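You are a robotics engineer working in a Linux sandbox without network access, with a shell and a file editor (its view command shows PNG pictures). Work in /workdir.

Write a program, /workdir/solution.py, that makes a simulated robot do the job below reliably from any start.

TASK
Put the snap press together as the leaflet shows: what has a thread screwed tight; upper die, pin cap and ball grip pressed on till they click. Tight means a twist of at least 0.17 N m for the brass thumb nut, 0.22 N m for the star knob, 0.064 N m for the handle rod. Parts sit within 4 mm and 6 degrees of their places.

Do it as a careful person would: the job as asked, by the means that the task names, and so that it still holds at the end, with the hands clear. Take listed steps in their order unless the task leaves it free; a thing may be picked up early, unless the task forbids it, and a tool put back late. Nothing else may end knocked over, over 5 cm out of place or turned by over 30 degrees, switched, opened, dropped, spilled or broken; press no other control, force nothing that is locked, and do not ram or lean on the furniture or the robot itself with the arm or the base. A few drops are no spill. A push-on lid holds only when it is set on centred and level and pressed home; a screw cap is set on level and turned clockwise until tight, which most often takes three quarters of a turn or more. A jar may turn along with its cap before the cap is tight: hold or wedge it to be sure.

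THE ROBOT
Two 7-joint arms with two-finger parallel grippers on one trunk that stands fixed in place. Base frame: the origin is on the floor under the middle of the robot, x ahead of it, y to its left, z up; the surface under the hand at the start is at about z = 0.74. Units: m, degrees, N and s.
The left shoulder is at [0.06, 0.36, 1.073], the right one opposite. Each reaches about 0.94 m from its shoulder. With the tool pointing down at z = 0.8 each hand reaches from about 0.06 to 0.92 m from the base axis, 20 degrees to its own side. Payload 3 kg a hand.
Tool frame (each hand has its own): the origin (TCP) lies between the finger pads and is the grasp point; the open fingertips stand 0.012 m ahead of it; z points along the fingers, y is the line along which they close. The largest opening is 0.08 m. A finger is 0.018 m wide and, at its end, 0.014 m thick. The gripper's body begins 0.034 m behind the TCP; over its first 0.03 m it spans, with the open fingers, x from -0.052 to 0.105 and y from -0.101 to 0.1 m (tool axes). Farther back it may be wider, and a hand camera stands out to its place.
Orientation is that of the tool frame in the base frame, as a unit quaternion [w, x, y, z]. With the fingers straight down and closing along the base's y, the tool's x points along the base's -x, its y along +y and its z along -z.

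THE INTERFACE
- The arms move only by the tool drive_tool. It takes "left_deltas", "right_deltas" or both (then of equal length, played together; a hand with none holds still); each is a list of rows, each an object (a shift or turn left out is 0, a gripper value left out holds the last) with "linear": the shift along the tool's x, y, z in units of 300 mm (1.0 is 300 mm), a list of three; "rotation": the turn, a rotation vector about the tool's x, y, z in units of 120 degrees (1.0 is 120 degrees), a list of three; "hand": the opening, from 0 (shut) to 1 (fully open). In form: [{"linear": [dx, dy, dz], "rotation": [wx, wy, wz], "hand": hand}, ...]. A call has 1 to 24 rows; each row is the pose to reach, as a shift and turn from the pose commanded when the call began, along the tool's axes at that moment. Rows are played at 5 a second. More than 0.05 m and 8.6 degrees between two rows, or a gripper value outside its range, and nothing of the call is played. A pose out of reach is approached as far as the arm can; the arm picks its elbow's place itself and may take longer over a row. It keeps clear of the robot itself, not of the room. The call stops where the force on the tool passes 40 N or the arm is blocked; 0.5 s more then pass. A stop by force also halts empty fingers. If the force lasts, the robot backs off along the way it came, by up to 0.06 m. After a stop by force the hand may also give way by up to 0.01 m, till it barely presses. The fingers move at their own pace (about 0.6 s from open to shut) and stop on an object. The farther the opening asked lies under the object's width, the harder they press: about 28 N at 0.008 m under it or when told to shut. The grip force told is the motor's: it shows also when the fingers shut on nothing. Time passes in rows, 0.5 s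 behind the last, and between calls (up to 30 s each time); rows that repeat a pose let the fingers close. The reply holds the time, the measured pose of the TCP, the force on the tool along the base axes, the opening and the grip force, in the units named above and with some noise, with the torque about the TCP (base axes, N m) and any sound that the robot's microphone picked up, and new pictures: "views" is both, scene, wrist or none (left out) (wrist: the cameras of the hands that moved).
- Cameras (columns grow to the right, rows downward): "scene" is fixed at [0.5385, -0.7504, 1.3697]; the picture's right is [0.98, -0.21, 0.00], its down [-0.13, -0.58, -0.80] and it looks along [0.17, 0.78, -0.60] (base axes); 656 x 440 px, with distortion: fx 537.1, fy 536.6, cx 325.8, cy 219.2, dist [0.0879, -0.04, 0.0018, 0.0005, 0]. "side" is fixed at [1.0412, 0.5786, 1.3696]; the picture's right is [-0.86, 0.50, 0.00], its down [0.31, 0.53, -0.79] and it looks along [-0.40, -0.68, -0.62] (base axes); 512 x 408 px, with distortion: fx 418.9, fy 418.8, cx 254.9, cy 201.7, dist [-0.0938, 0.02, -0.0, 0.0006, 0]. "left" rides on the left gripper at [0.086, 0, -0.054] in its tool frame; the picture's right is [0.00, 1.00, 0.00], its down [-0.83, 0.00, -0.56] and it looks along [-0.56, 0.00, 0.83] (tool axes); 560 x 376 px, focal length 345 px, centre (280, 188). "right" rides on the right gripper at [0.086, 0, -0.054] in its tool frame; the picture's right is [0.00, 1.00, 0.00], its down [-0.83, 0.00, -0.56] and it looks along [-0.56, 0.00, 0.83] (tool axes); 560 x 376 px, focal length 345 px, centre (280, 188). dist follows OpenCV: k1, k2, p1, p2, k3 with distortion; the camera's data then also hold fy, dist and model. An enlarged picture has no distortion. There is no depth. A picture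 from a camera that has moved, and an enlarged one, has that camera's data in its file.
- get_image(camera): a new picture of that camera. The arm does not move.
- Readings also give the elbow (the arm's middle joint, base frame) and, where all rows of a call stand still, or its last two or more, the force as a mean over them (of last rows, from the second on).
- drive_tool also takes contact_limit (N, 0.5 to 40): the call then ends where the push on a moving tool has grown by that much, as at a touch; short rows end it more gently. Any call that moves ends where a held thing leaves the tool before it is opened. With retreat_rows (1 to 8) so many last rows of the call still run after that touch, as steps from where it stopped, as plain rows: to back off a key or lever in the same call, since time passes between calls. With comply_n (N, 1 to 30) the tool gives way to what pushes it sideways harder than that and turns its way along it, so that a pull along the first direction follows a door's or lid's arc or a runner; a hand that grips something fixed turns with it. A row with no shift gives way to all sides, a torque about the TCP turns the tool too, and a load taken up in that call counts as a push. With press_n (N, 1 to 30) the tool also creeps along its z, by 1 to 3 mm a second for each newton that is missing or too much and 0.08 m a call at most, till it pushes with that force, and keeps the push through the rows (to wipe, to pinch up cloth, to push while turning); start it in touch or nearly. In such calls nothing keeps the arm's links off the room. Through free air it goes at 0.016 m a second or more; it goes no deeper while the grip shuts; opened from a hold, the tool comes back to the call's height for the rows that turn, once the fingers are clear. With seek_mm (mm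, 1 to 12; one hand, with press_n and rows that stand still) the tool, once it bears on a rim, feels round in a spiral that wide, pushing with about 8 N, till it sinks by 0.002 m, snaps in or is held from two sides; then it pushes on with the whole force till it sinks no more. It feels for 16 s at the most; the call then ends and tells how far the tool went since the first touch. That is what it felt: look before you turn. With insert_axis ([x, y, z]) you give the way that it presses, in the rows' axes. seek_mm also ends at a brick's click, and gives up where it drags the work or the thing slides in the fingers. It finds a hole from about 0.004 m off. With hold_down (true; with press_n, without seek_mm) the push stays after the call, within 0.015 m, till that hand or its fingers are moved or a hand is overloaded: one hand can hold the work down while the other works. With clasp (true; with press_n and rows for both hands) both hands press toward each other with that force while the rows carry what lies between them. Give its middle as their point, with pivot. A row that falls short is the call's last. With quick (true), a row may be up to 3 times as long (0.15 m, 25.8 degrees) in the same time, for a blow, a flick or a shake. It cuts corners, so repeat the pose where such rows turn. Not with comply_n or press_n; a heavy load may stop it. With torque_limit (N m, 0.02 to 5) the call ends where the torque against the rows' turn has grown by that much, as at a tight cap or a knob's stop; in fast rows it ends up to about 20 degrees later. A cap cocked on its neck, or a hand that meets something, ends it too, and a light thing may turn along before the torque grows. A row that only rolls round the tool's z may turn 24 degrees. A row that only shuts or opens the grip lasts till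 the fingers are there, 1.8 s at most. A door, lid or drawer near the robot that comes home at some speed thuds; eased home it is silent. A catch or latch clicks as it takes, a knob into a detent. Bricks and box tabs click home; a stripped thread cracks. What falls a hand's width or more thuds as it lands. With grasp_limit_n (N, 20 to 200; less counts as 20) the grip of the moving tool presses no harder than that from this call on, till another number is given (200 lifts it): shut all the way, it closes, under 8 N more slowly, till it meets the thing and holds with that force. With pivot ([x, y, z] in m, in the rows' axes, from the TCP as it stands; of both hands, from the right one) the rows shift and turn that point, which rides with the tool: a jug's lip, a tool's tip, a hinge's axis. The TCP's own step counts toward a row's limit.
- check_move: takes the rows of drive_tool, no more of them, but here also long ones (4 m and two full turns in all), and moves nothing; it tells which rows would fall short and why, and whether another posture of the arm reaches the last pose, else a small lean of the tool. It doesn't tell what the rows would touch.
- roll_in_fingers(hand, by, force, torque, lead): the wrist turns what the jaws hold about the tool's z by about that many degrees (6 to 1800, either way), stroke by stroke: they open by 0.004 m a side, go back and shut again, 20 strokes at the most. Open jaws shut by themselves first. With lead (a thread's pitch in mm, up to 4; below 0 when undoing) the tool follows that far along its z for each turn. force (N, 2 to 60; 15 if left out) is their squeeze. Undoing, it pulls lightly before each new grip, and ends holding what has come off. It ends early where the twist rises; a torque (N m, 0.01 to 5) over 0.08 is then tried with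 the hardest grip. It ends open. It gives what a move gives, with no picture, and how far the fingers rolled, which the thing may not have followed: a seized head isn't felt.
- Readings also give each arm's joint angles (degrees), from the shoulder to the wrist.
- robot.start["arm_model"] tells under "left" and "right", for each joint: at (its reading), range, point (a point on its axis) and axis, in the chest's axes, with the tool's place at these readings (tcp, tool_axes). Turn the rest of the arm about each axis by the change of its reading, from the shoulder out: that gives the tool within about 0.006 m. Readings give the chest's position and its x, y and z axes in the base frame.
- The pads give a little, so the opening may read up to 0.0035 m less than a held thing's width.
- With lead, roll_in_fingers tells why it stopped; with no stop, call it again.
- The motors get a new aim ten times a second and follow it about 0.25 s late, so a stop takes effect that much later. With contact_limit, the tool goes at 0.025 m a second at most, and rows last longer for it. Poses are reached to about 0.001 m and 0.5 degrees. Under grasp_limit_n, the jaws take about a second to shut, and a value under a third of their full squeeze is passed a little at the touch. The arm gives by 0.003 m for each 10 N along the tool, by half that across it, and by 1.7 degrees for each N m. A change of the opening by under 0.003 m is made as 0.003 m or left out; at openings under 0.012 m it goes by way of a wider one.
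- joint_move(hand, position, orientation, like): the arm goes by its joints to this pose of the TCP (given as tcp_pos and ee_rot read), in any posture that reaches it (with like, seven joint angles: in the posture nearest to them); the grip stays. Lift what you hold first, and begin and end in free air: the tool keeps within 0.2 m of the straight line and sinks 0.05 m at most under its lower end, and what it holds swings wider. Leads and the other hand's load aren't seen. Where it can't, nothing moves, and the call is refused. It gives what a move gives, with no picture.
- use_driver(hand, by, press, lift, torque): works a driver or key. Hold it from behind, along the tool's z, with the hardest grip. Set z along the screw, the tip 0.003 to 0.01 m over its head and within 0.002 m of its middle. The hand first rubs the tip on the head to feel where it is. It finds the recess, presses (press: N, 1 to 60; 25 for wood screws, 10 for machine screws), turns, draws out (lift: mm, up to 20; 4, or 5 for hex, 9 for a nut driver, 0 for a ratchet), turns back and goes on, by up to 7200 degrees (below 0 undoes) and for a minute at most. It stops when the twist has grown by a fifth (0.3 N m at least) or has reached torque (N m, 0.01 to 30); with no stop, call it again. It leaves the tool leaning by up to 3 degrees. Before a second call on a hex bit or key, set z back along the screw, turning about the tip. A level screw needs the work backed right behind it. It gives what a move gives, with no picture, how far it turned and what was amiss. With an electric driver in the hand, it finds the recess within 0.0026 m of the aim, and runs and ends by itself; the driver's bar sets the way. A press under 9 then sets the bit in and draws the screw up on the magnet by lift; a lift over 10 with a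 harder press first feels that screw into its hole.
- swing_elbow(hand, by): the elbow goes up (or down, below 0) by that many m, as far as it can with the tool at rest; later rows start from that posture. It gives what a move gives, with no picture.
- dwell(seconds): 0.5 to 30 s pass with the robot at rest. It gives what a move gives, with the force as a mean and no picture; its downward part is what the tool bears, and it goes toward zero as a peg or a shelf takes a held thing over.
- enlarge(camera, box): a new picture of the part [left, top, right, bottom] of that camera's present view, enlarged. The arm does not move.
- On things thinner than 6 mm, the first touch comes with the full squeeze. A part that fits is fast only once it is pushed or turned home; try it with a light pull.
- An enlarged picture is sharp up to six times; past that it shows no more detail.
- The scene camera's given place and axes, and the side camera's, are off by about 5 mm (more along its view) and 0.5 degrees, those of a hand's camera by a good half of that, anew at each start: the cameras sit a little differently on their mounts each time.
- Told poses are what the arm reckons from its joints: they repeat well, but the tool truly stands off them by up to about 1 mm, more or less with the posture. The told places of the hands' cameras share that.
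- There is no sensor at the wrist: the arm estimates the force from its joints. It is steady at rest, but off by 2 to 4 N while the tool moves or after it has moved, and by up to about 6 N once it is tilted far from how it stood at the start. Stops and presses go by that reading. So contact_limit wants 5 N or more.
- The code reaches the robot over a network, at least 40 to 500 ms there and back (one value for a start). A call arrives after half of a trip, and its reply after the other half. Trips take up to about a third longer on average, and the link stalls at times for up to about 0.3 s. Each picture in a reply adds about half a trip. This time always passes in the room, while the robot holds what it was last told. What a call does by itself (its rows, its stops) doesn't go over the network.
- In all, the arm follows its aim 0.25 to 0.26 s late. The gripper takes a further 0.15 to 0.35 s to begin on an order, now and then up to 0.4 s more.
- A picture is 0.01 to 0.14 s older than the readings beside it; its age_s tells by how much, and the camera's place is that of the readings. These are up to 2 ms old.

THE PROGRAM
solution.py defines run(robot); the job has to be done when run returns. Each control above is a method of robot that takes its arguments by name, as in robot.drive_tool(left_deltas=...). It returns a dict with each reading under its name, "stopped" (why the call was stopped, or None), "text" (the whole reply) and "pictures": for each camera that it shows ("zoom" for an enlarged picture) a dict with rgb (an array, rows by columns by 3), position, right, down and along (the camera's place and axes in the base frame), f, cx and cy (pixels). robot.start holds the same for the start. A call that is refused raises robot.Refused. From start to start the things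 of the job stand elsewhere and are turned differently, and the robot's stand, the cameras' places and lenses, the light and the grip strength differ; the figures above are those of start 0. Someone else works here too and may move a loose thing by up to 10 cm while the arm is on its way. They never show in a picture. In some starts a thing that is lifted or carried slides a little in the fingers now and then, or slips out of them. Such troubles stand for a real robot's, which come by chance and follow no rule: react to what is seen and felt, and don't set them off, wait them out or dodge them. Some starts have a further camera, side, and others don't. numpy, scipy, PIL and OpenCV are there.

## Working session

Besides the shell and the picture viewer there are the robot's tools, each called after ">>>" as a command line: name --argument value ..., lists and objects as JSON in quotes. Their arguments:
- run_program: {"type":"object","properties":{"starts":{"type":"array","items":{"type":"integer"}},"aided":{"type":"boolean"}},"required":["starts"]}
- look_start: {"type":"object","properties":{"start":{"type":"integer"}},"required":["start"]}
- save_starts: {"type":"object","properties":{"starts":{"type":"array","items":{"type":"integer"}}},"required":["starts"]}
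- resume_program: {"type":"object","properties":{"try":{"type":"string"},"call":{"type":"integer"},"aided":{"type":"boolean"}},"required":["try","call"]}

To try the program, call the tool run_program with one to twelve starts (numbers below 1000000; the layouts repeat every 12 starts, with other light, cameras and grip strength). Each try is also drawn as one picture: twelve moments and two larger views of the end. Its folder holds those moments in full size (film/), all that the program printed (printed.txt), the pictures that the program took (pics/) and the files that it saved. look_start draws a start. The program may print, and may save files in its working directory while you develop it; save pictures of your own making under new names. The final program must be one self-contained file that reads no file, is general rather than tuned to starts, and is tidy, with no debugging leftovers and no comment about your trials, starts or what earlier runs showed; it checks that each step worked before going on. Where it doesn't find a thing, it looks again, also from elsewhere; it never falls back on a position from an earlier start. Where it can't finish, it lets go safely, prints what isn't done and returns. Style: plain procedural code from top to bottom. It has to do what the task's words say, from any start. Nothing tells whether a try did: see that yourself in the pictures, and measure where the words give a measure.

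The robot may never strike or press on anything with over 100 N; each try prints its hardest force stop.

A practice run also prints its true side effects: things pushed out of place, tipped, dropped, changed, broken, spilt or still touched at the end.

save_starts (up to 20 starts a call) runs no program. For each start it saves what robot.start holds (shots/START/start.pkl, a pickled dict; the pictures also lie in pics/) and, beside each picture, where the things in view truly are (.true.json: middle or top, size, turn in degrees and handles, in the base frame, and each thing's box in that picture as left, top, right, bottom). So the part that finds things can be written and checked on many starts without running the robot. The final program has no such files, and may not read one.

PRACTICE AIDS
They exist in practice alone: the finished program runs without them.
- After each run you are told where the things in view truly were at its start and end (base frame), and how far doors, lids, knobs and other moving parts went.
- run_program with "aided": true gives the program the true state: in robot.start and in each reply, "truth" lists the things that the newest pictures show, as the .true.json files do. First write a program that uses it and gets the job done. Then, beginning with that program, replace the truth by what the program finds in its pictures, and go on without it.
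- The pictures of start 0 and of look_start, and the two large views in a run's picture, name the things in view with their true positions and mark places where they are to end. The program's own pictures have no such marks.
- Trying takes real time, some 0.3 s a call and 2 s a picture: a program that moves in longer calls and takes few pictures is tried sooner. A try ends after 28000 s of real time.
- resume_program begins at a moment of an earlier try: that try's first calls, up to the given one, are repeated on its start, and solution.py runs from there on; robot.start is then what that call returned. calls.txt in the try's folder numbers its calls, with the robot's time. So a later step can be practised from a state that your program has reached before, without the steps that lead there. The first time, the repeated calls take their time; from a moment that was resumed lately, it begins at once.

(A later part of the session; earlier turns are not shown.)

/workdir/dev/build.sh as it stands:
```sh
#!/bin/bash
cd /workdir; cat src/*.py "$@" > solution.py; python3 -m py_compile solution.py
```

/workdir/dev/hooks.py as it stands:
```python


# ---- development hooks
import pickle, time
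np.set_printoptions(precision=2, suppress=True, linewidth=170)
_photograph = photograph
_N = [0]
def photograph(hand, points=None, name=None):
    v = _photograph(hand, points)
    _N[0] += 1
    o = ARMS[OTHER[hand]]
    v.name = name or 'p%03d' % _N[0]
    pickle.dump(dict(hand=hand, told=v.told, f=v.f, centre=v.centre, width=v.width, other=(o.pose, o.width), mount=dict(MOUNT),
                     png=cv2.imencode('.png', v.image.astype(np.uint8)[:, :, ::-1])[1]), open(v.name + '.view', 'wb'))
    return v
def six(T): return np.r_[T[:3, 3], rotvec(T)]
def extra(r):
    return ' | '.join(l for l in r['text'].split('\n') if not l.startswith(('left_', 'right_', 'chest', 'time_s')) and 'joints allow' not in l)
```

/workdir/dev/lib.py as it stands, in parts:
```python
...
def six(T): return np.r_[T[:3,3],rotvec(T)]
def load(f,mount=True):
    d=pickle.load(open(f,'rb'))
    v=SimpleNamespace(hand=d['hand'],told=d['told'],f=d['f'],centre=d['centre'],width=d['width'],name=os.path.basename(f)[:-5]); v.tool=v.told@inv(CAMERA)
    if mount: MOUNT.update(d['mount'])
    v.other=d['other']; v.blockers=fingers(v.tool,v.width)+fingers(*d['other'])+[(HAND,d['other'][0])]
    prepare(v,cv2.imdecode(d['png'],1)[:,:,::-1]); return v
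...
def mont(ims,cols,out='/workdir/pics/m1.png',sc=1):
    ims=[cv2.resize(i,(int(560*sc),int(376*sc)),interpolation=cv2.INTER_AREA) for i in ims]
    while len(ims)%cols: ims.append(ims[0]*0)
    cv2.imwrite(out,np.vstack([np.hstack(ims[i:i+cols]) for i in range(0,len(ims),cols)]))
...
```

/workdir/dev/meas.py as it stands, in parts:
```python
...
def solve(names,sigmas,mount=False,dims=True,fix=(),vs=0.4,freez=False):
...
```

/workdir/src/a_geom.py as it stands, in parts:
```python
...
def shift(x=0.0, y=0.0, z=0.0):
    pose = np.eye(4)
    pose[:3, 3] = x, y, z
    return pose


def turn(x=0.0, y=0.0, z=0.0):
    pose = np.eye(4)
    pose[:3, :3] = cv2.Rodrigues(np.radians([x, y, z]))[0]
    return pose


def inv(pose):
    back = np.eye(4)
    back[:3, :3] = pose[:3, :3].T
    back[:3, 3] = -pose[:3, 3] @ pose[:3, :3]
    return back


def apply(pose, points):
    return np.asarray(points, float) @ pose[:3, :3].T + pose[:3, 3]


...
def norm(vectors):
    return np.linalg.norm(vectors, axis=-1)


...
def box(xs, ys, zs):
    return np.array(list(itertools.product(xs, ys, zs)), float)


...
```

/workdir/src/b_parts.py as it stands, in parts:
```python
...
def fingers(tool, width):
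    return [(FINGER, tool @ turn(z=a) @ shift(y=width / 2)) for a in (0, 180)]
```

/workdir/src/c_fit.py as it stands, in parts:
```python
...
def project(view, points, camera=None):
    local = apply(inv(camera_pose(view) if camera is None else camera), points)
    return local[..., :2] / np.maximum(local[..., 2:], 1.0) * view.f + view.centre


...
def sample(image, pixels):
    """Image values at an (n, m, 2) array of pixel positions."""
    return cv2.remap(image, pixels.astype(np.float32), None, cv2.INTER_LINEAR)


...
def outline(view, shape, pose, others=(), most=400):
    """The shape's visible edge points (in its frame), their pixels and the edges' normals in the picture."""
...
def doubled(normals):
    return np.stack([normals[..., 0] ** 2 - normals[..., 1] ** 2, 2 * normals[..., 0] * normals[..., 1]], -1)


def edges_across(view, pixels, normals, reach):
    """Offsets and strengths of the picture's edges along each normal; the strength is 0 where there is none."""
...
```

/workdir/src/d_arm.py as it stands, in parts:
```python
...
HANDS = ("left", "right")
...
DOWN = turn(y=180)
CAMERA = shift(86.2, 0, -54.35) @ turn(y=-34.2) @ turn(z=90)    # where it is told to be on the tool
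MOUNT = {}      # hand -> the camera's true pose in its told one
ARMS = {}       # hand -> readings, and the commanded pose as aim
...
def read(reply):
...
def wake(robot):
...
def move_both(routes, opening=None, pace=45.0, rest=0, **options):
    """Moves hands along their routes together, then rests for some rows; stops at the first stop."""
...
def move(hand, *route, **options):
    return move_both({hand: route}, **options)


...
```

View /workdir/pics/m1.png

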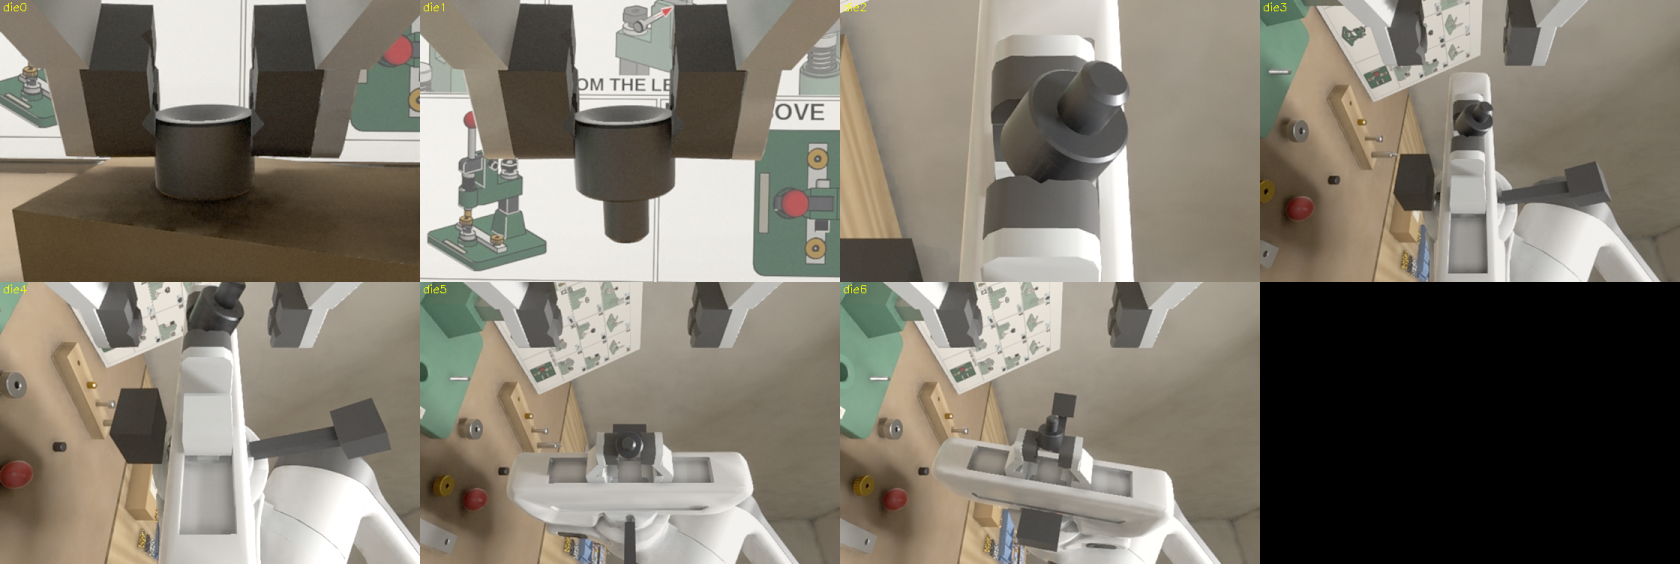

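```bash
cd /workdir
cat > /tmp/e.py <<'E'
def run(robot):
    wake(robot)
    R=turn(y=18)@DOWN
    move_both({'left':[shift(690,320,1070)@R],'right':[shift(640,-20,1070)@turn(y=10)@DOWN]},rest=1)
    for h in HANDS: photograph(h,None,'o1'+h)
    move_both({'left':[shift(640,110,1070)@turn(y=10)@DOWN],'right':[shift(680,-230,1070)@R]},rest=1)
    for h in HANDS: photograph(h,None,'o2'+h)
    for h in HANDS:
        move(h,ARMS[h].aim,opening=14)
        photograph(h,apply(ARMS[h].pose,box((-9,9),(-28,28),(-8,16))),'f'+h)
E
dev/build.sh dev/hooks.py /tmp/e.py
```

```text
(no output)
```

>>> run_program --starts '[0,13,26,39,54,69]' --aided true

```text
start 0: the program ran to its end; ended at 9 s after 10 calls; force stops 0; side effects: none; picture: runs/012_start0/film.png
truly, at the start (base frame, m): press base middle [0.747, -0.028, 0.818], turned -84.0 degrees; die holder middle [0.715, -0.159, 0.75], turned -109.0 degrees; cupped lower die middle [0.831, -0.232, 0.767], turned -100.0 degrees; cloth fence middle [0.576, -0.148, 0.745], turned -93.0 degrees; square spacer middle [0.904, 0.124, 0.757], turned -77.0 degrees; press head middle [0.612, 0.147, 0.787], turned -77.0 degrees; clamp collar middle [0.887, 0.184, 0.744], turned -87.0 degrees; return spring middle [0.801, 0.182, 0.752], turned -82.0 degrees; press ram middle [0.69, 0.293, 0.78], turned -87.0 degrees; lever block middle [0.6, 0.264, 0.758], turned -86.0 degrees; pivot pin middle [0.815, -0.321, 0.772], turned -100.0 degrees; brass thumb nut middle [0.591, -0.042, 0.747], turned -92.0 degrees; brass thumb nut middle [0.63, -0.157, 0.747], turned -89.0 degrees; star knob middle [0.706, 0.237, 0.75], turned -72.0 degrees; brass upper die middle [0.823, -0.276, 0.769], turned -100.0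 degrees; pin cap middle [0.708, -0.291, 0.747], turned -110.0 degrees
truly, at the end (base frame, m): press base middle [0.747, -0.028, 0.818], turned -84.0 degrees; die holder middle [0.715, -0.159, 0.75], turned -109.0 degrees; cupped lower die middle [0.831, -0.232, 0.767], turned -100.0 degrees; cloth fence middle [0.576, -0.148, 0.745], turned -93.0 degrees; square spacer middle [0.904, 0.124, 0.757], turned -77.0 degrees; press head middle [0.612, 0.147, 0.787], turned -77.0 degrees; clamp collar middle [0.887, 0.184, 0.744], turned -87.0 degrees; return spring middle [0.801, 0.182, 0.752], turned -82.0 degrees; press ram middle [0.69, 0.293, 0.78], turned -87.0 degrees; lever block middle [0.6, 0.264, 0.758], turned -86.0 degrees; pivot pin middle [0.815, -0.321, 0.772], turned -100.0 degrees; brass thumb nut middle [0.591, -0.042, 0.747], turned -92.0 degrees; brass thumb nut middle [0.63, -0.157, 0.747], turned -89.0 degrees; star knob middle [0.706, 0.237, 0.75], turned -72.0 degrees; brass upper die middle [0.823, -0.276, 0.769], turned -100.0 degrees; pin cap middle [0.708, -0.291, 0.747], turned -110.0 degrees

start 13: the program ran to its end; ended at 10 s after 10 calls; force stops 0; side effects: none; picture: runs/012_start13/film.png
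truly, at the start (base frame, m): press base middle [0.726, -0.009, 0.818], turned -75.0 degrees; die holder middle [0.74, -0.143, 0.75], turned -101.0 degrees; cupped lower die middle [0.844, -0.205, 0.767], turned -91.0 degrees; cloth fence middle [0.598, -0.25, 0.745], turned -102.0 degrees; square spacer middle [0.858, 0.087, 0.757], turned -91.0 degrees; press head middle [0.64, 0.134, 0.787], turned -88.0 degrees; clamp collar middle [0.915, 0.252, 0.744], turned -119.0 degrees; return spring middle [0.793, 0.192, 0.752], turned -62.0 degrees; press ram middle [0.743, 0.285, 0.78], turned -94.0 degrees; lever block middle [0.628, 0.216, 0.758], turned -66.0 degrees; pivot pin middle [0.843, -0.295, 0.772], turned -91.0 degrees; brass thumb nut middle [0.591, -0.042, 0.747], turned -54.0 degrees; brass thumb nut middle [0.582, -0.12, 0.747], turned -84.0 degrees; star knob middle [0.82, 0.3, 0.75], turned -63.0 degrees; brass upper die middle [0.844, -0.25, 0.769], turned -91.0 degrees; pin cap middle [0.68, -0.152, 0.747], turned -69.0 degrees
truly, at the end (base frame, m): press base middle [0.726, -0.009, 0.818], turned -75.0 degrees; die holder middle [0.74, -0.143, 0.75], turned -101.0 degrees; cupped lower die middle [0.844, -0.205, 0.767], turned -91.0 degrees; cloth fence middle [0.598, -0.25, 0.745], turned -102.0 degrees; square spacer middle [0.858, 0.087, 0.757], turned -91.0 degrees; press head middle [0.64, 0.134, 0.787], turned -88.0 degrees; clamp collar middle [0.915, 0.252, 0.744], turned -119.0 degrees; return spring middle [0.793, 0.192, 0.752], turned -62.0 degrees; press ram middle [0.743, 0.285, 0.78], turned -94.0 degrees; lever block middle [0.628, 0.216, 0.758], turned -66.0 degrees; pivot pin middle [0.843, -0.295, 0.772], turned -91.0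 degrees; brass thumb nut middle [0.591, -0.042, 0.747], turned -54.0 degrees; brass thumb nut middle [0.582, -0.12, 0.747], turned -84.0 degrees; star knob middle [0.82, 0.3, 0.75], turned -63.0 degrees; brass upper die middle [0.844, -0.25, 0.769], turned -91.0 degrees; pin cap middle [0.68, -0.152, 0.747], turned -69.0 degrees

start 26: the program ran to its end; ended at 14 s after 10 calls; force stops 0; side effects: none; picture: runs/012_start26/film.png
truly, at the start (base frame, m): press base middle [0.742, 0.014, 0.818], turned -75.0 degrees; die holder middle [0.717, -0.163, 0.75], turned -62.0 degrees; cupped lower die middle [0.861, -0.202, 0.767], turned -111.0 degrees; cloth fence middle [0.568, -0.131, 0.745], turned -84.0 degrees; square spacer middle [0.805, 0.157, 0.757], turned -120.0 degrees; press head middle [0.636, 0.172, 0.787], turned -74.0 degrees; clamp collar middle [0.91, 0.154, 0.744], turned -123.0 degrees; return spring middle [0.821, 0.271, 0.752], turned -113.0 degrees; press ram middle [0.874, 0.28, 0.78], turned -57.0 degrees; lever block middle [0.6, 0.265, 0.758], turned -99.0 degrees; pivot pin middle [0.829, -0.286, 0.772], turned -111.0 degrees; brass thumb nut middle [0.635, -0.164, 0.747], turned -70.0 degrees; brass thumb nut middle [0.634, -0.215, 0.747], turned -104.0 degrees; star knob middle [0.836, 0.218, 0.75], turned -71.0 degrees; brass upper die middle [0.845, -0.244, 0.769], turned -111.0 degrees; pin cap middle [0.699, -0.337, 0.747], turned -57.0 degrees
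truly, at the end (base frame, m): press base middle [0.742, 0.014, 0.818], turned -75.0 degrees; die holder middle [0.717, -0.163, 0.75], turned -62.0 degrees; cupped lower die middle [0.861, -0.202, 0.767], turned -111.0 degrees; cloth fence middle [0.568, -0.131, 0.745], turned -84.0 degrees; square spacer middle [0.805, 0.157, 0.757], turned -120.0 degrees; press head middle [0.636, 0.172, 0.787], turned -74.0 degrees; clamp collar middle [0.91, 0.154, 0.744], turned -123.0 degrees; return spring middle [0.821, 0.271, 0.752], turned -113.0 degrees; press ram middle [0.874, 0.28, 0.78], turned -57.0 degrees; lever block middle [0.6, 0.265, 0.758], turned -99.0 degrees; pivot pin middle [0.829, -0.286, 0.772], turned -111.0 degrees; brass thumb nut middle [0.635, -0.164, 0.747], turned -70.0 degrees; brass thumb nut middle [0.634, -0.215, 0.747], turned -104.0 degrees; star knob middle [0.836, 0.218, 0.75], turned -71.0 degrees; brass upper die middle [0.845, -0.244, 0.769], turned -111.0 degrees; pin cap middle [0.699, -0.337, 0.747], turned -57.0 degrees

start 39: the program ran to its end; ended at 9 s after 10 calls; force stops 0; side effects: none; picture: runs/012_start39/film.png
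truly, at the start (base frame, m): press base middle [0.742, 0.099, 0.818], turned -91.0 degrees; die holder middle [0.867, -0.023, 0.75], turned -98.0 degrees; cupped lower die middle [0.805, -0.115, 0.767], turned -76.0 degrees; cloth fence middle [0.594, -0.087, 0.745], turned -96.0 degrees; square spacer middle [0.923, 0.209, 0.757], turned -76.0 degrees; press head middle [0.668, 0.244, 0.787], turned -88.0 degrees; clamp collar middle [0.93, 0.336, 0.744], turned -62.0 degrees; return spring middle [0.804, 0.308, 0.752], turned -122.0 degrees; press ram middle [0.685, 0.348, 0.78], turned -88.0 degrees; lever block middle [0.62, 0.348, 0.758], turned -99.0 degrees; pivot pin middle [0.827, -0.202, 0.772], turned -76.0 degrees; brass thumb nut middle [0.776, -0.022, 0.747], turned -91.0 degrees; brass thumb nut middle [0.717, -0.18, 0.747], turned -98.0 degrees; star knob middle [0.767, 0.413, 0.75], turned -122.0 degrees; brass upper die middle [0.816, -0.159, 0.769], turned -76.0 degrees; pin cap middle [0.548, -0.114, 0.747], turned -88.0 degrees
truly, at the end (base frame, m): press base middle [0.742, 0.099, 0.818], turned -91.0 degrees; die holder middle [0.867, -0.023, 0.75], turned -98.0 degrees; cupped lower die middle [0.805, -0.115, 0.767], turned -76.0 degrees; cloth fence middle [0.594, -0.087, 0.745], turned -96.0 degrees; square spacer middle [0.923, 0.209, 0.757], turned -76.0 degrees; press head middle [0.668, 0.244, 0.787], turned -88.0 degrees; clamp collar middle [0.93, 0.336, 0.744], turned -62.0 degrees; return spring middle [0.804, 0.308, 0.752], turned -122.0 degrees; press ram middle [0.685, 0.348, 0.78], turned -88.0 degrees; lever block middle [0.62, 0.348, 0.758], turned -99.0 degrees; pivot pin middle [0.827, -0.202, 0.772], turned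 -76.0 degrees; brass thumb nut middle [0.776, -0.022, 0.747], turned -91.0 degrees; brass thumb nut middle [0.717, -0.18, 0.747], turned -98.0 degrees; star knob middle [0.767, 0.413, 0.75], turned -122.0 degrees; brass upper die middle [0.816, -0.159, 0.769], turned -76.0 degrees; pin cap middle [0.548, -0.114, 0.747], turned -88.0 degrees

start 54: the program ran to its end; ended at 13 s after 10 calls; force stops 0; side effects: none; picture: runs/012_start54/film.png
truly, at the start (base frame, m): press base middle [0.78, 0.093, 0.818], turned -75.0 degrees; die holder middle [0.861, -0.068, 0.75], turned -83.0 degrees; cupped lower die middle [0.792, -0.1, 0.767], turned -88.0 degrees; cloth fence middle [0.581, -0.128, 0.745], turned -109.0 degrees; square spacer middle [0.905, 0.275, 0.757], turned -93.0 degrees; press head middle [0.725, 0.259, 0.787], turned -97.0 degrees; clamp collar middle [0.86, 0.346, 0.744], turned -63.0 degrees; return spring middle [0.749, 0.352, 0.752], turned -69.0 degrees; press ram middle [0.696, 0.382, 0.78], turned -88.0 degrees; lever block middle [0.623, 0.338, 0.758], turned -107.0 degrees; pivot pin middle [0.795, -0.19, 0.772], turned -88.0 degrees; brass thumb nut middle [0.591, -0.008, 0.747], turned -87.0 degrees; brass thumb nut middle [0.735, -0.073, 0.747], turned -106.0 degrees; star knob middle [0.832, 0.288, 0.75], turned -77.0 degrees; brass upper die middle [0.794, -0.145, 0.769], turned -88.0 degrees; pin cap middle [0.653, -0.165, 0.747], turned -67.0 degrees
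truly, at the end (base frame, m): press base middle [0.78, 0.093, 0.818], turned -75.0 degrees; die holder middle [0.861, -0.068, 0.75], turned -83.0 degrees; cupped lower die middle [0.792, -0.1, 0.767], turned -88.0 degrees; cloth fence middle [0.581, -0.128, 0.745], turned -109.0 degrees; square spacer middle [0.905, 0.275, 0.757], turned -93.0 degrees; press head middle [0.725, 0.259, 0.787], turned -97.0 degrees; clamp collar middle [0.86, 0.346, 0.744], turned -63.0 degrees; return spring middle [0.749, 0.352, 0.752], turned -69.0 degrees; press ram middle [0.696, 0.382, 0.78], turned -88.0 degrees; lever block middle [0.623, 0.338, 0.758], turned -107.0 degrees; pivot pin middle [0.795, -0.19, 0.772], turned -88.0 degrees; brass thumb nut middle [0.591, -0.008, 0.747], turned -87.0 degrees; brass thumb nut middle [0.735, -0.073, 0.747], turned -106.0 degrees; star knob middle [0.832, 0.288, 0.75], turned -77.0 degrees; brass upper die middle [0.794, -0.145, 0.769], turned -88.0 degrees; pin cap middle [0.653, -0.165, 0.747], turned -67.0 degrees

start 69: the program ran to its end; ended at 8 s after 10 calls; force stops 0; side effects: none; picture: runs/012_start69/film.png
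truly, at the start (base frame, m): press base middle [0.806, 0.129, 0.818], turned -89.0 degrees; die holder middle [0.791, -0.085, 0.75], turned -70.0 degrees; cupped lower die middle [0.86, -0.102, 0.767], turned -92.0 degrees; cloth fence middle [0.593, -0.167, 0.745], turned -105.0 degrees; square spacer middle [0.854, 0.245, 0.757], turned -87.0 degrees; press head middle [0.625, 0.177, 0.787], turned -80.0 degrees; clamp collar middle [0.932, 0.232, 0.744], turned -111.0 degrees; return spring middle [0.842, 0.302, 0.752], turned -120.0 degrees; press ram middle [0.661, 0.323, 0.78], turned -122.0 degrees; lever block middle [0.634, 0.249, 0.758], turned -63.0 degrees; pivot pin middle [0.857, -0.192, 0.772], turned -92.0 degrees; brass thumb nut middle [0.68, -0.033, 0.747], turned -72.0 degrees; brass thumb nut middle [0.711, -0.175, 0.747], turned -85.0 degrees; star knob middle [0.694, 0.443, 0.75], turned -73.0 degrees; brass upper die middle [0.859, -0.147, 0.769], turned -92.0 degrees; pin cap middle [0.766, -0.197, 0.747], turned -110.0 degrees
truly, at the end (base frame, m): press base middle [0.806, 0.129, 0.818], turned -89.0 degrees; die holder middle [0.791, -0.085, 0.75], turned -70.0 degrees; cupped lower die middle [0.86, -0.102, 0.767], turned -92.0 degrees; cloth fence middle [0.593, -0.167, 0.745], turned -105.0 degrees; square spacer middle [0.854, 0.245, 0.757], turned -87.0 degrees; press head middle [0.625, 0.177, 0.787], turned -80.0 degrees; clamp collar middle [0.932, 0.232, 0.744], turned -111.0 degrees; return spring middle [0.842, 0.302, 0.752], turned -120.0 degrees; press ram middle [0.661, 0.323, 0.78], turned -122.0 degrees; lever block middle [0.634, 0.249, 0.758], turned -63.0 degrees; pivot pin middle [0.857, -0.192, 0.772],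 turned -92.0 degrees; brass thumb nut middle [0.68, -0.033, 0.747], turned -72.0 degrees; brass thumb nut middle [0.711, -0.175, 0.747], turned -85.0 degrees; star knob middle [0.694, 0.443, 0.75], turned -73.0 degrees; brass upper die middle [0.859, -0.147, 0.769], turned -92.0 degrees; pin cap middle [0.766, -0.197, 0.747], turned -110.0 degrees
```

```bash
cd /workdir; ls -l --time-style=full-iso runs/01[2-9]*/{o1left,fright}.view | cut -c30-
```

```text
64 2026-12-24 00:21:38.321238025 +0000 runs/012_start0/fright.view
18 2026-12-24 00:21:29.308218463 +0000 runs/012_start0/o1left.view
54 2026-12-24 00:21:11.417259169 +0000 runs/012_start13/fright.view
34 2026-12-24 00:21:02.379231378 +0000 runs/012_start13/o1left.view
30 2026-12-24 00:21:14.451172988 +0000 runs/012_start26/fright.view
50 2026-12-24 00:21:03.793055343 +0000 runs/012_start26/o1left.view
21 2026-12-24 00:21:10.388121780 +0000 runs/012_start39/fright.view
29 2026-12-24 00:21:02.218212587 +0000 runs/012_start39/o1left.view
81 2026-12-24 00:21:16.542249683 +0000 runs/012_start54/fright.view
93 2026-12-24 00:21:03.218856318 +0000 runs/012_start54/o1left.view
65 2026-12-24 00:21:39.509553114 +0000 runs/012_start69/fright.view
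87 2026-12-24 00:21:29.440874655 +0000 runs/012_start69/o1left.view
```

```bash
cd /workdir
cat >> src/c_fit.py <<'E'


def fit(sights, pose, spread, axes=np.eye(3), pivot=None):
    """Fits a rigid group of shapes to pictures; gives its pose and the share of its outline that was seen.

    sights: (view, frame that the pose is given in, [(shape, pose in the group)], other bodies in the base frame).
    spread: how far the pose may be off, as three shifts along and three turns about the axes through the pivot.
    """
    spread = np.maximum(spread, 1e-3)
    shape, local = sights[0][2][0]
    centre = shift(*(apply(pose @ local, shape.middle) if pivot is None else pivot))
    centre[:3, :3] = axes

    def changed(change):
        return centre @ shift(*change[:3]) @ turn(*change[3:]) @ inv(centre) @ pose

    def outlines(change, most):
        """For each view: outline pixels, their normals, how they move with the change, and pixels per mm."""
        found, now = [], changed(change)
        for view, frame, members, others in sights:
            bodies = [(shape, frame @ now @ local) for shape, local in members]
            seen = [outline(view, *body, bodies[:k] + bodies[k + 1:] + others, most) for k, body in enumerate(bodies)]
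            points = np.vstack([apply(local, s[0]) for (_, local), s in zip(members, seen)])
            if len(points) >= 10:
                pixels, normals = (np.vstack([s[k] for s in seen]) for k in (1, 2))
                moves = [project(view, apply(frame @ changed(change + d), points)) - pixels for d in np.eye(6) * 0.01]
                scale = view.f / norm(apply(frame @ now, points.mean(0)) - view.told[:3, 3])
                found.append((view, pixels, normals, np.stack(moves) / 0.01, scale))
        return found

    def search(found):
        """The likeliest changes, by drawing ever closer round the best ones."""
        draw = np.random.default_rng(0)
        blur = max(norm(np.einsum("knd,nd,k->nk", m, n, spread)).mean() for _, _, n, m, _ in found) / 7
        best, width = np.zeros((1, 6)), 1.2
        while True:
            tries = best[draw.integers(len(best), size=1500)] + draw.normal(size=(1500, 6)) * spread * width
            tries = np.vstack([best, tries])
            score = 0
            for view, pixels, normals, moves, _ in found:
                field = cv2.GaussianBlur(view.field, (0, 0), max(blur, 0.7))
                there = pixels.astype(np.float32) + np.tensordot(tries.astype(np.float32), moves.astype(np.float32), 1)
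                score = score + np.tensordot(sample(field, there), doubled(normals).astype(np.float32), 2)
            order = np.argsort(-score * np.exp(-0.008 * ((tries / spread) ** 2).sum(1)))
            best = tries[order[:40]]
            if blur < 1.5:
                return best[0]
            blur, width = blur * 0.45, width * 0.4

    def refine(change, tolerance):
        edges = []
        for view, pixels, normals, moves, scale in outlines(change, 400):
            edges.append((np.einsum("knd,nd->nk", moves, normals), max(1.0, 0.15 * scale),
                          *edges_across(view, pixels, normals, int(3 * tolerance * max(1.0, 0.15 * scale)) + 1)))
        step, shares = np.zeros(6), [[0.0]]
        for _ in range(8 if edges else 0):
            matrix, vector, shares = np.diag(spread ** -2.0), -change / spread ** 2, []
            for rates, fuzz, offsets, strength in edges:
                closeness = np.exp(-0.5 * ((offsets - (rates @ step)[:, None]) / (tolerance * fuzz)) ** 2)
                total = (strength * closeness).sum(1)
                weight = total / (total + 0.1) / (tolerance * fuzz) ** 2 / 4
                matrix = matrix + rates.T @ (rates * weight[:, None])
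                vector = vector + rates.T @ (weight * (strength * closeness * offsets).sum(1) / (total + 1e-9))
                shares.append(((strength > 0) * closeness).max(1))
            step = np.linalg.solve(matrix, vector)
        return change + step, np.concatenate(shares).mean()

    found = outlines(np.zeros(6), 150)
    if not found:
        return pose, 0.0
    change = search(found)
    for tolerance in (2.0, 1.2, 0.8):
        change, seen = refine(change, tolerance)
    return changed(change), seen
E
cat > /tmp/t.py <<'E'
exec(open('dev/lib.py').read())
ims=[]
for f in sorted(glob.glob('runs/012*/f*.view')):
    v=load(f); v.blockers=[]; t=time.time()
    T,q=fit([(v,v.tool,fingers(np.eye(4),v.width),[])],np.eye(4),[3,2.5,3,.3,.3,.3],pivot=(0,0,0))
    M=inv(CAMERA)@inv(T)@CAMERA; MOUNT[v.hand]=M
    print(f,v.width,six(M),'%.2f'%q,'%.2f'%(time.time()-t),'grain %.4f'%v.grain)
    ims.append(draw(v,np.vstack([outline(v,*b)[1] for b in fingers(v.tool,v.width)])))
mont(ims[:3]+[draw(load(f)) for f in sorted(glob.glob('runs/012_start39/o*.view'))][:3],3)
E
python3 /tmp/t.py
```

```text
runs/012_start0/fleft.view 14.0 [-2.89  0.55 -1.06  0.53  0.38 -0.27] 0.46 0.08 grain 0.0053
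runs/012_start0/fright.view 13.700000000000001 [-0.16 -2.17 -6.78  0.26 -0.53 -0.15] 0.43 0.04 grain 0.0094
runs/012_start13/fleft.view 14.0 [-0.69 -1.7  -2.95  0.11 -0.1  -0.02] 0.42 0.04 grain 0.0087
runs/012_start13/fright.view 14.3 [-0.92  1.01 -4.04 -0.13  0.85 -0.03] 0.44 0.04 grain 0.0138
runs/012_start26/fleft.view 14.5 [ 2.45 -2.93 -2.49 -0.13 -0.42  0.06] 0.47 0.05 grain 0.0090
runs/012_start26/fright.view 13.899999999999999 [-1.84 -2.3   0.16  0.26  0.52 -0.16] 0.45 0.04 grain 0.0126
runs/012_start39/fleft.view 14.5 [ 2.27 -0.9   0.3   0.32 -0.23  0.18] 0.48 0.04 grain 0.0095
runs/012_start39/fright.view 14.200000000000001 [ 2.97 -1.45 -6.57  0.55 -0.39  0.16] 0.44 0.04 grain 0.0060
runs/012_start54/fleft.view 14.4 [-4.71 -1.73  0.62 -0.1   0.31 -0.08] 0.53 0.04 grain 0.0090
runs/012_start54/fright.view 14.1 [-0.76 -0.68  5.96 -0.38 -0.26  0.16] 0.46 0.04 grain 0.0118
runs/012_start69/fleft.view 14.0 [-0.21 -2.31 -1.46 -0.31  0.09  0.05] 0.49 0.04 grain 0.0054
runs/012_start69/fright.view 13.6 [-1.36 -5.1   7.66 -0.05 -0.11  0.13] 0.64 0.04 grain 0.0062
```

View /workdir/pics/m1.png

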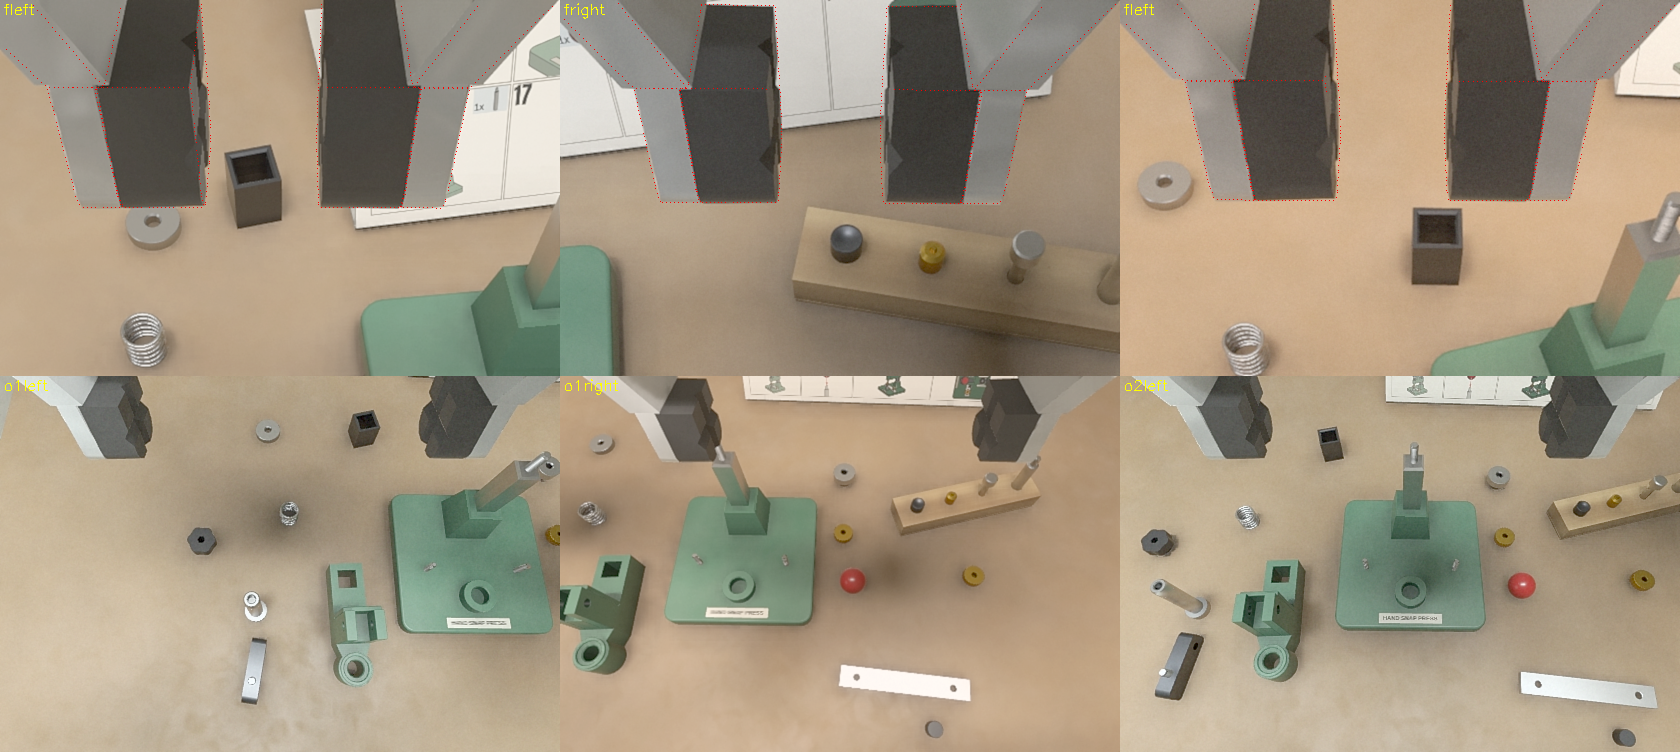

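```bash
cd /workdir && ls && ls dev src runs && wc -l src/*.py dev/*.py
```

```text
__pycache__
data0
dev
pics
runs
shots
solution.py
src
start0
tab.py
dev:
base0.py
build.sh
hooks.py
lay.py
lib.py
meas.pkl
meas.py
mont.py
pm.py
rect.py
stitch.py

runs:
002_start1
003_start0
004_start0
005_start0
006_start0
007_start0
008_start0
009_start0
010_start0
011_start0
012_start0
012_start13
012_start26
012_start39
012_start54
012_start69

src:
a_geom.py
b_parts.py
c_fit.py
d_arm.py
  156 src/a_geom.py
  103 src/b_parts.py
  158 src/c_fit.py
  117 src/d_arm.py
   44 dev/base0.py
   18 dev/hooks.py
   24 dev/lay.py
   20 dev/lib.py
   72 dev/meas.py
   15 dev/mont.py
   59 dev/pm.py
   24 dev/rect.py
   18 dev/stitch.py
  828 total
```

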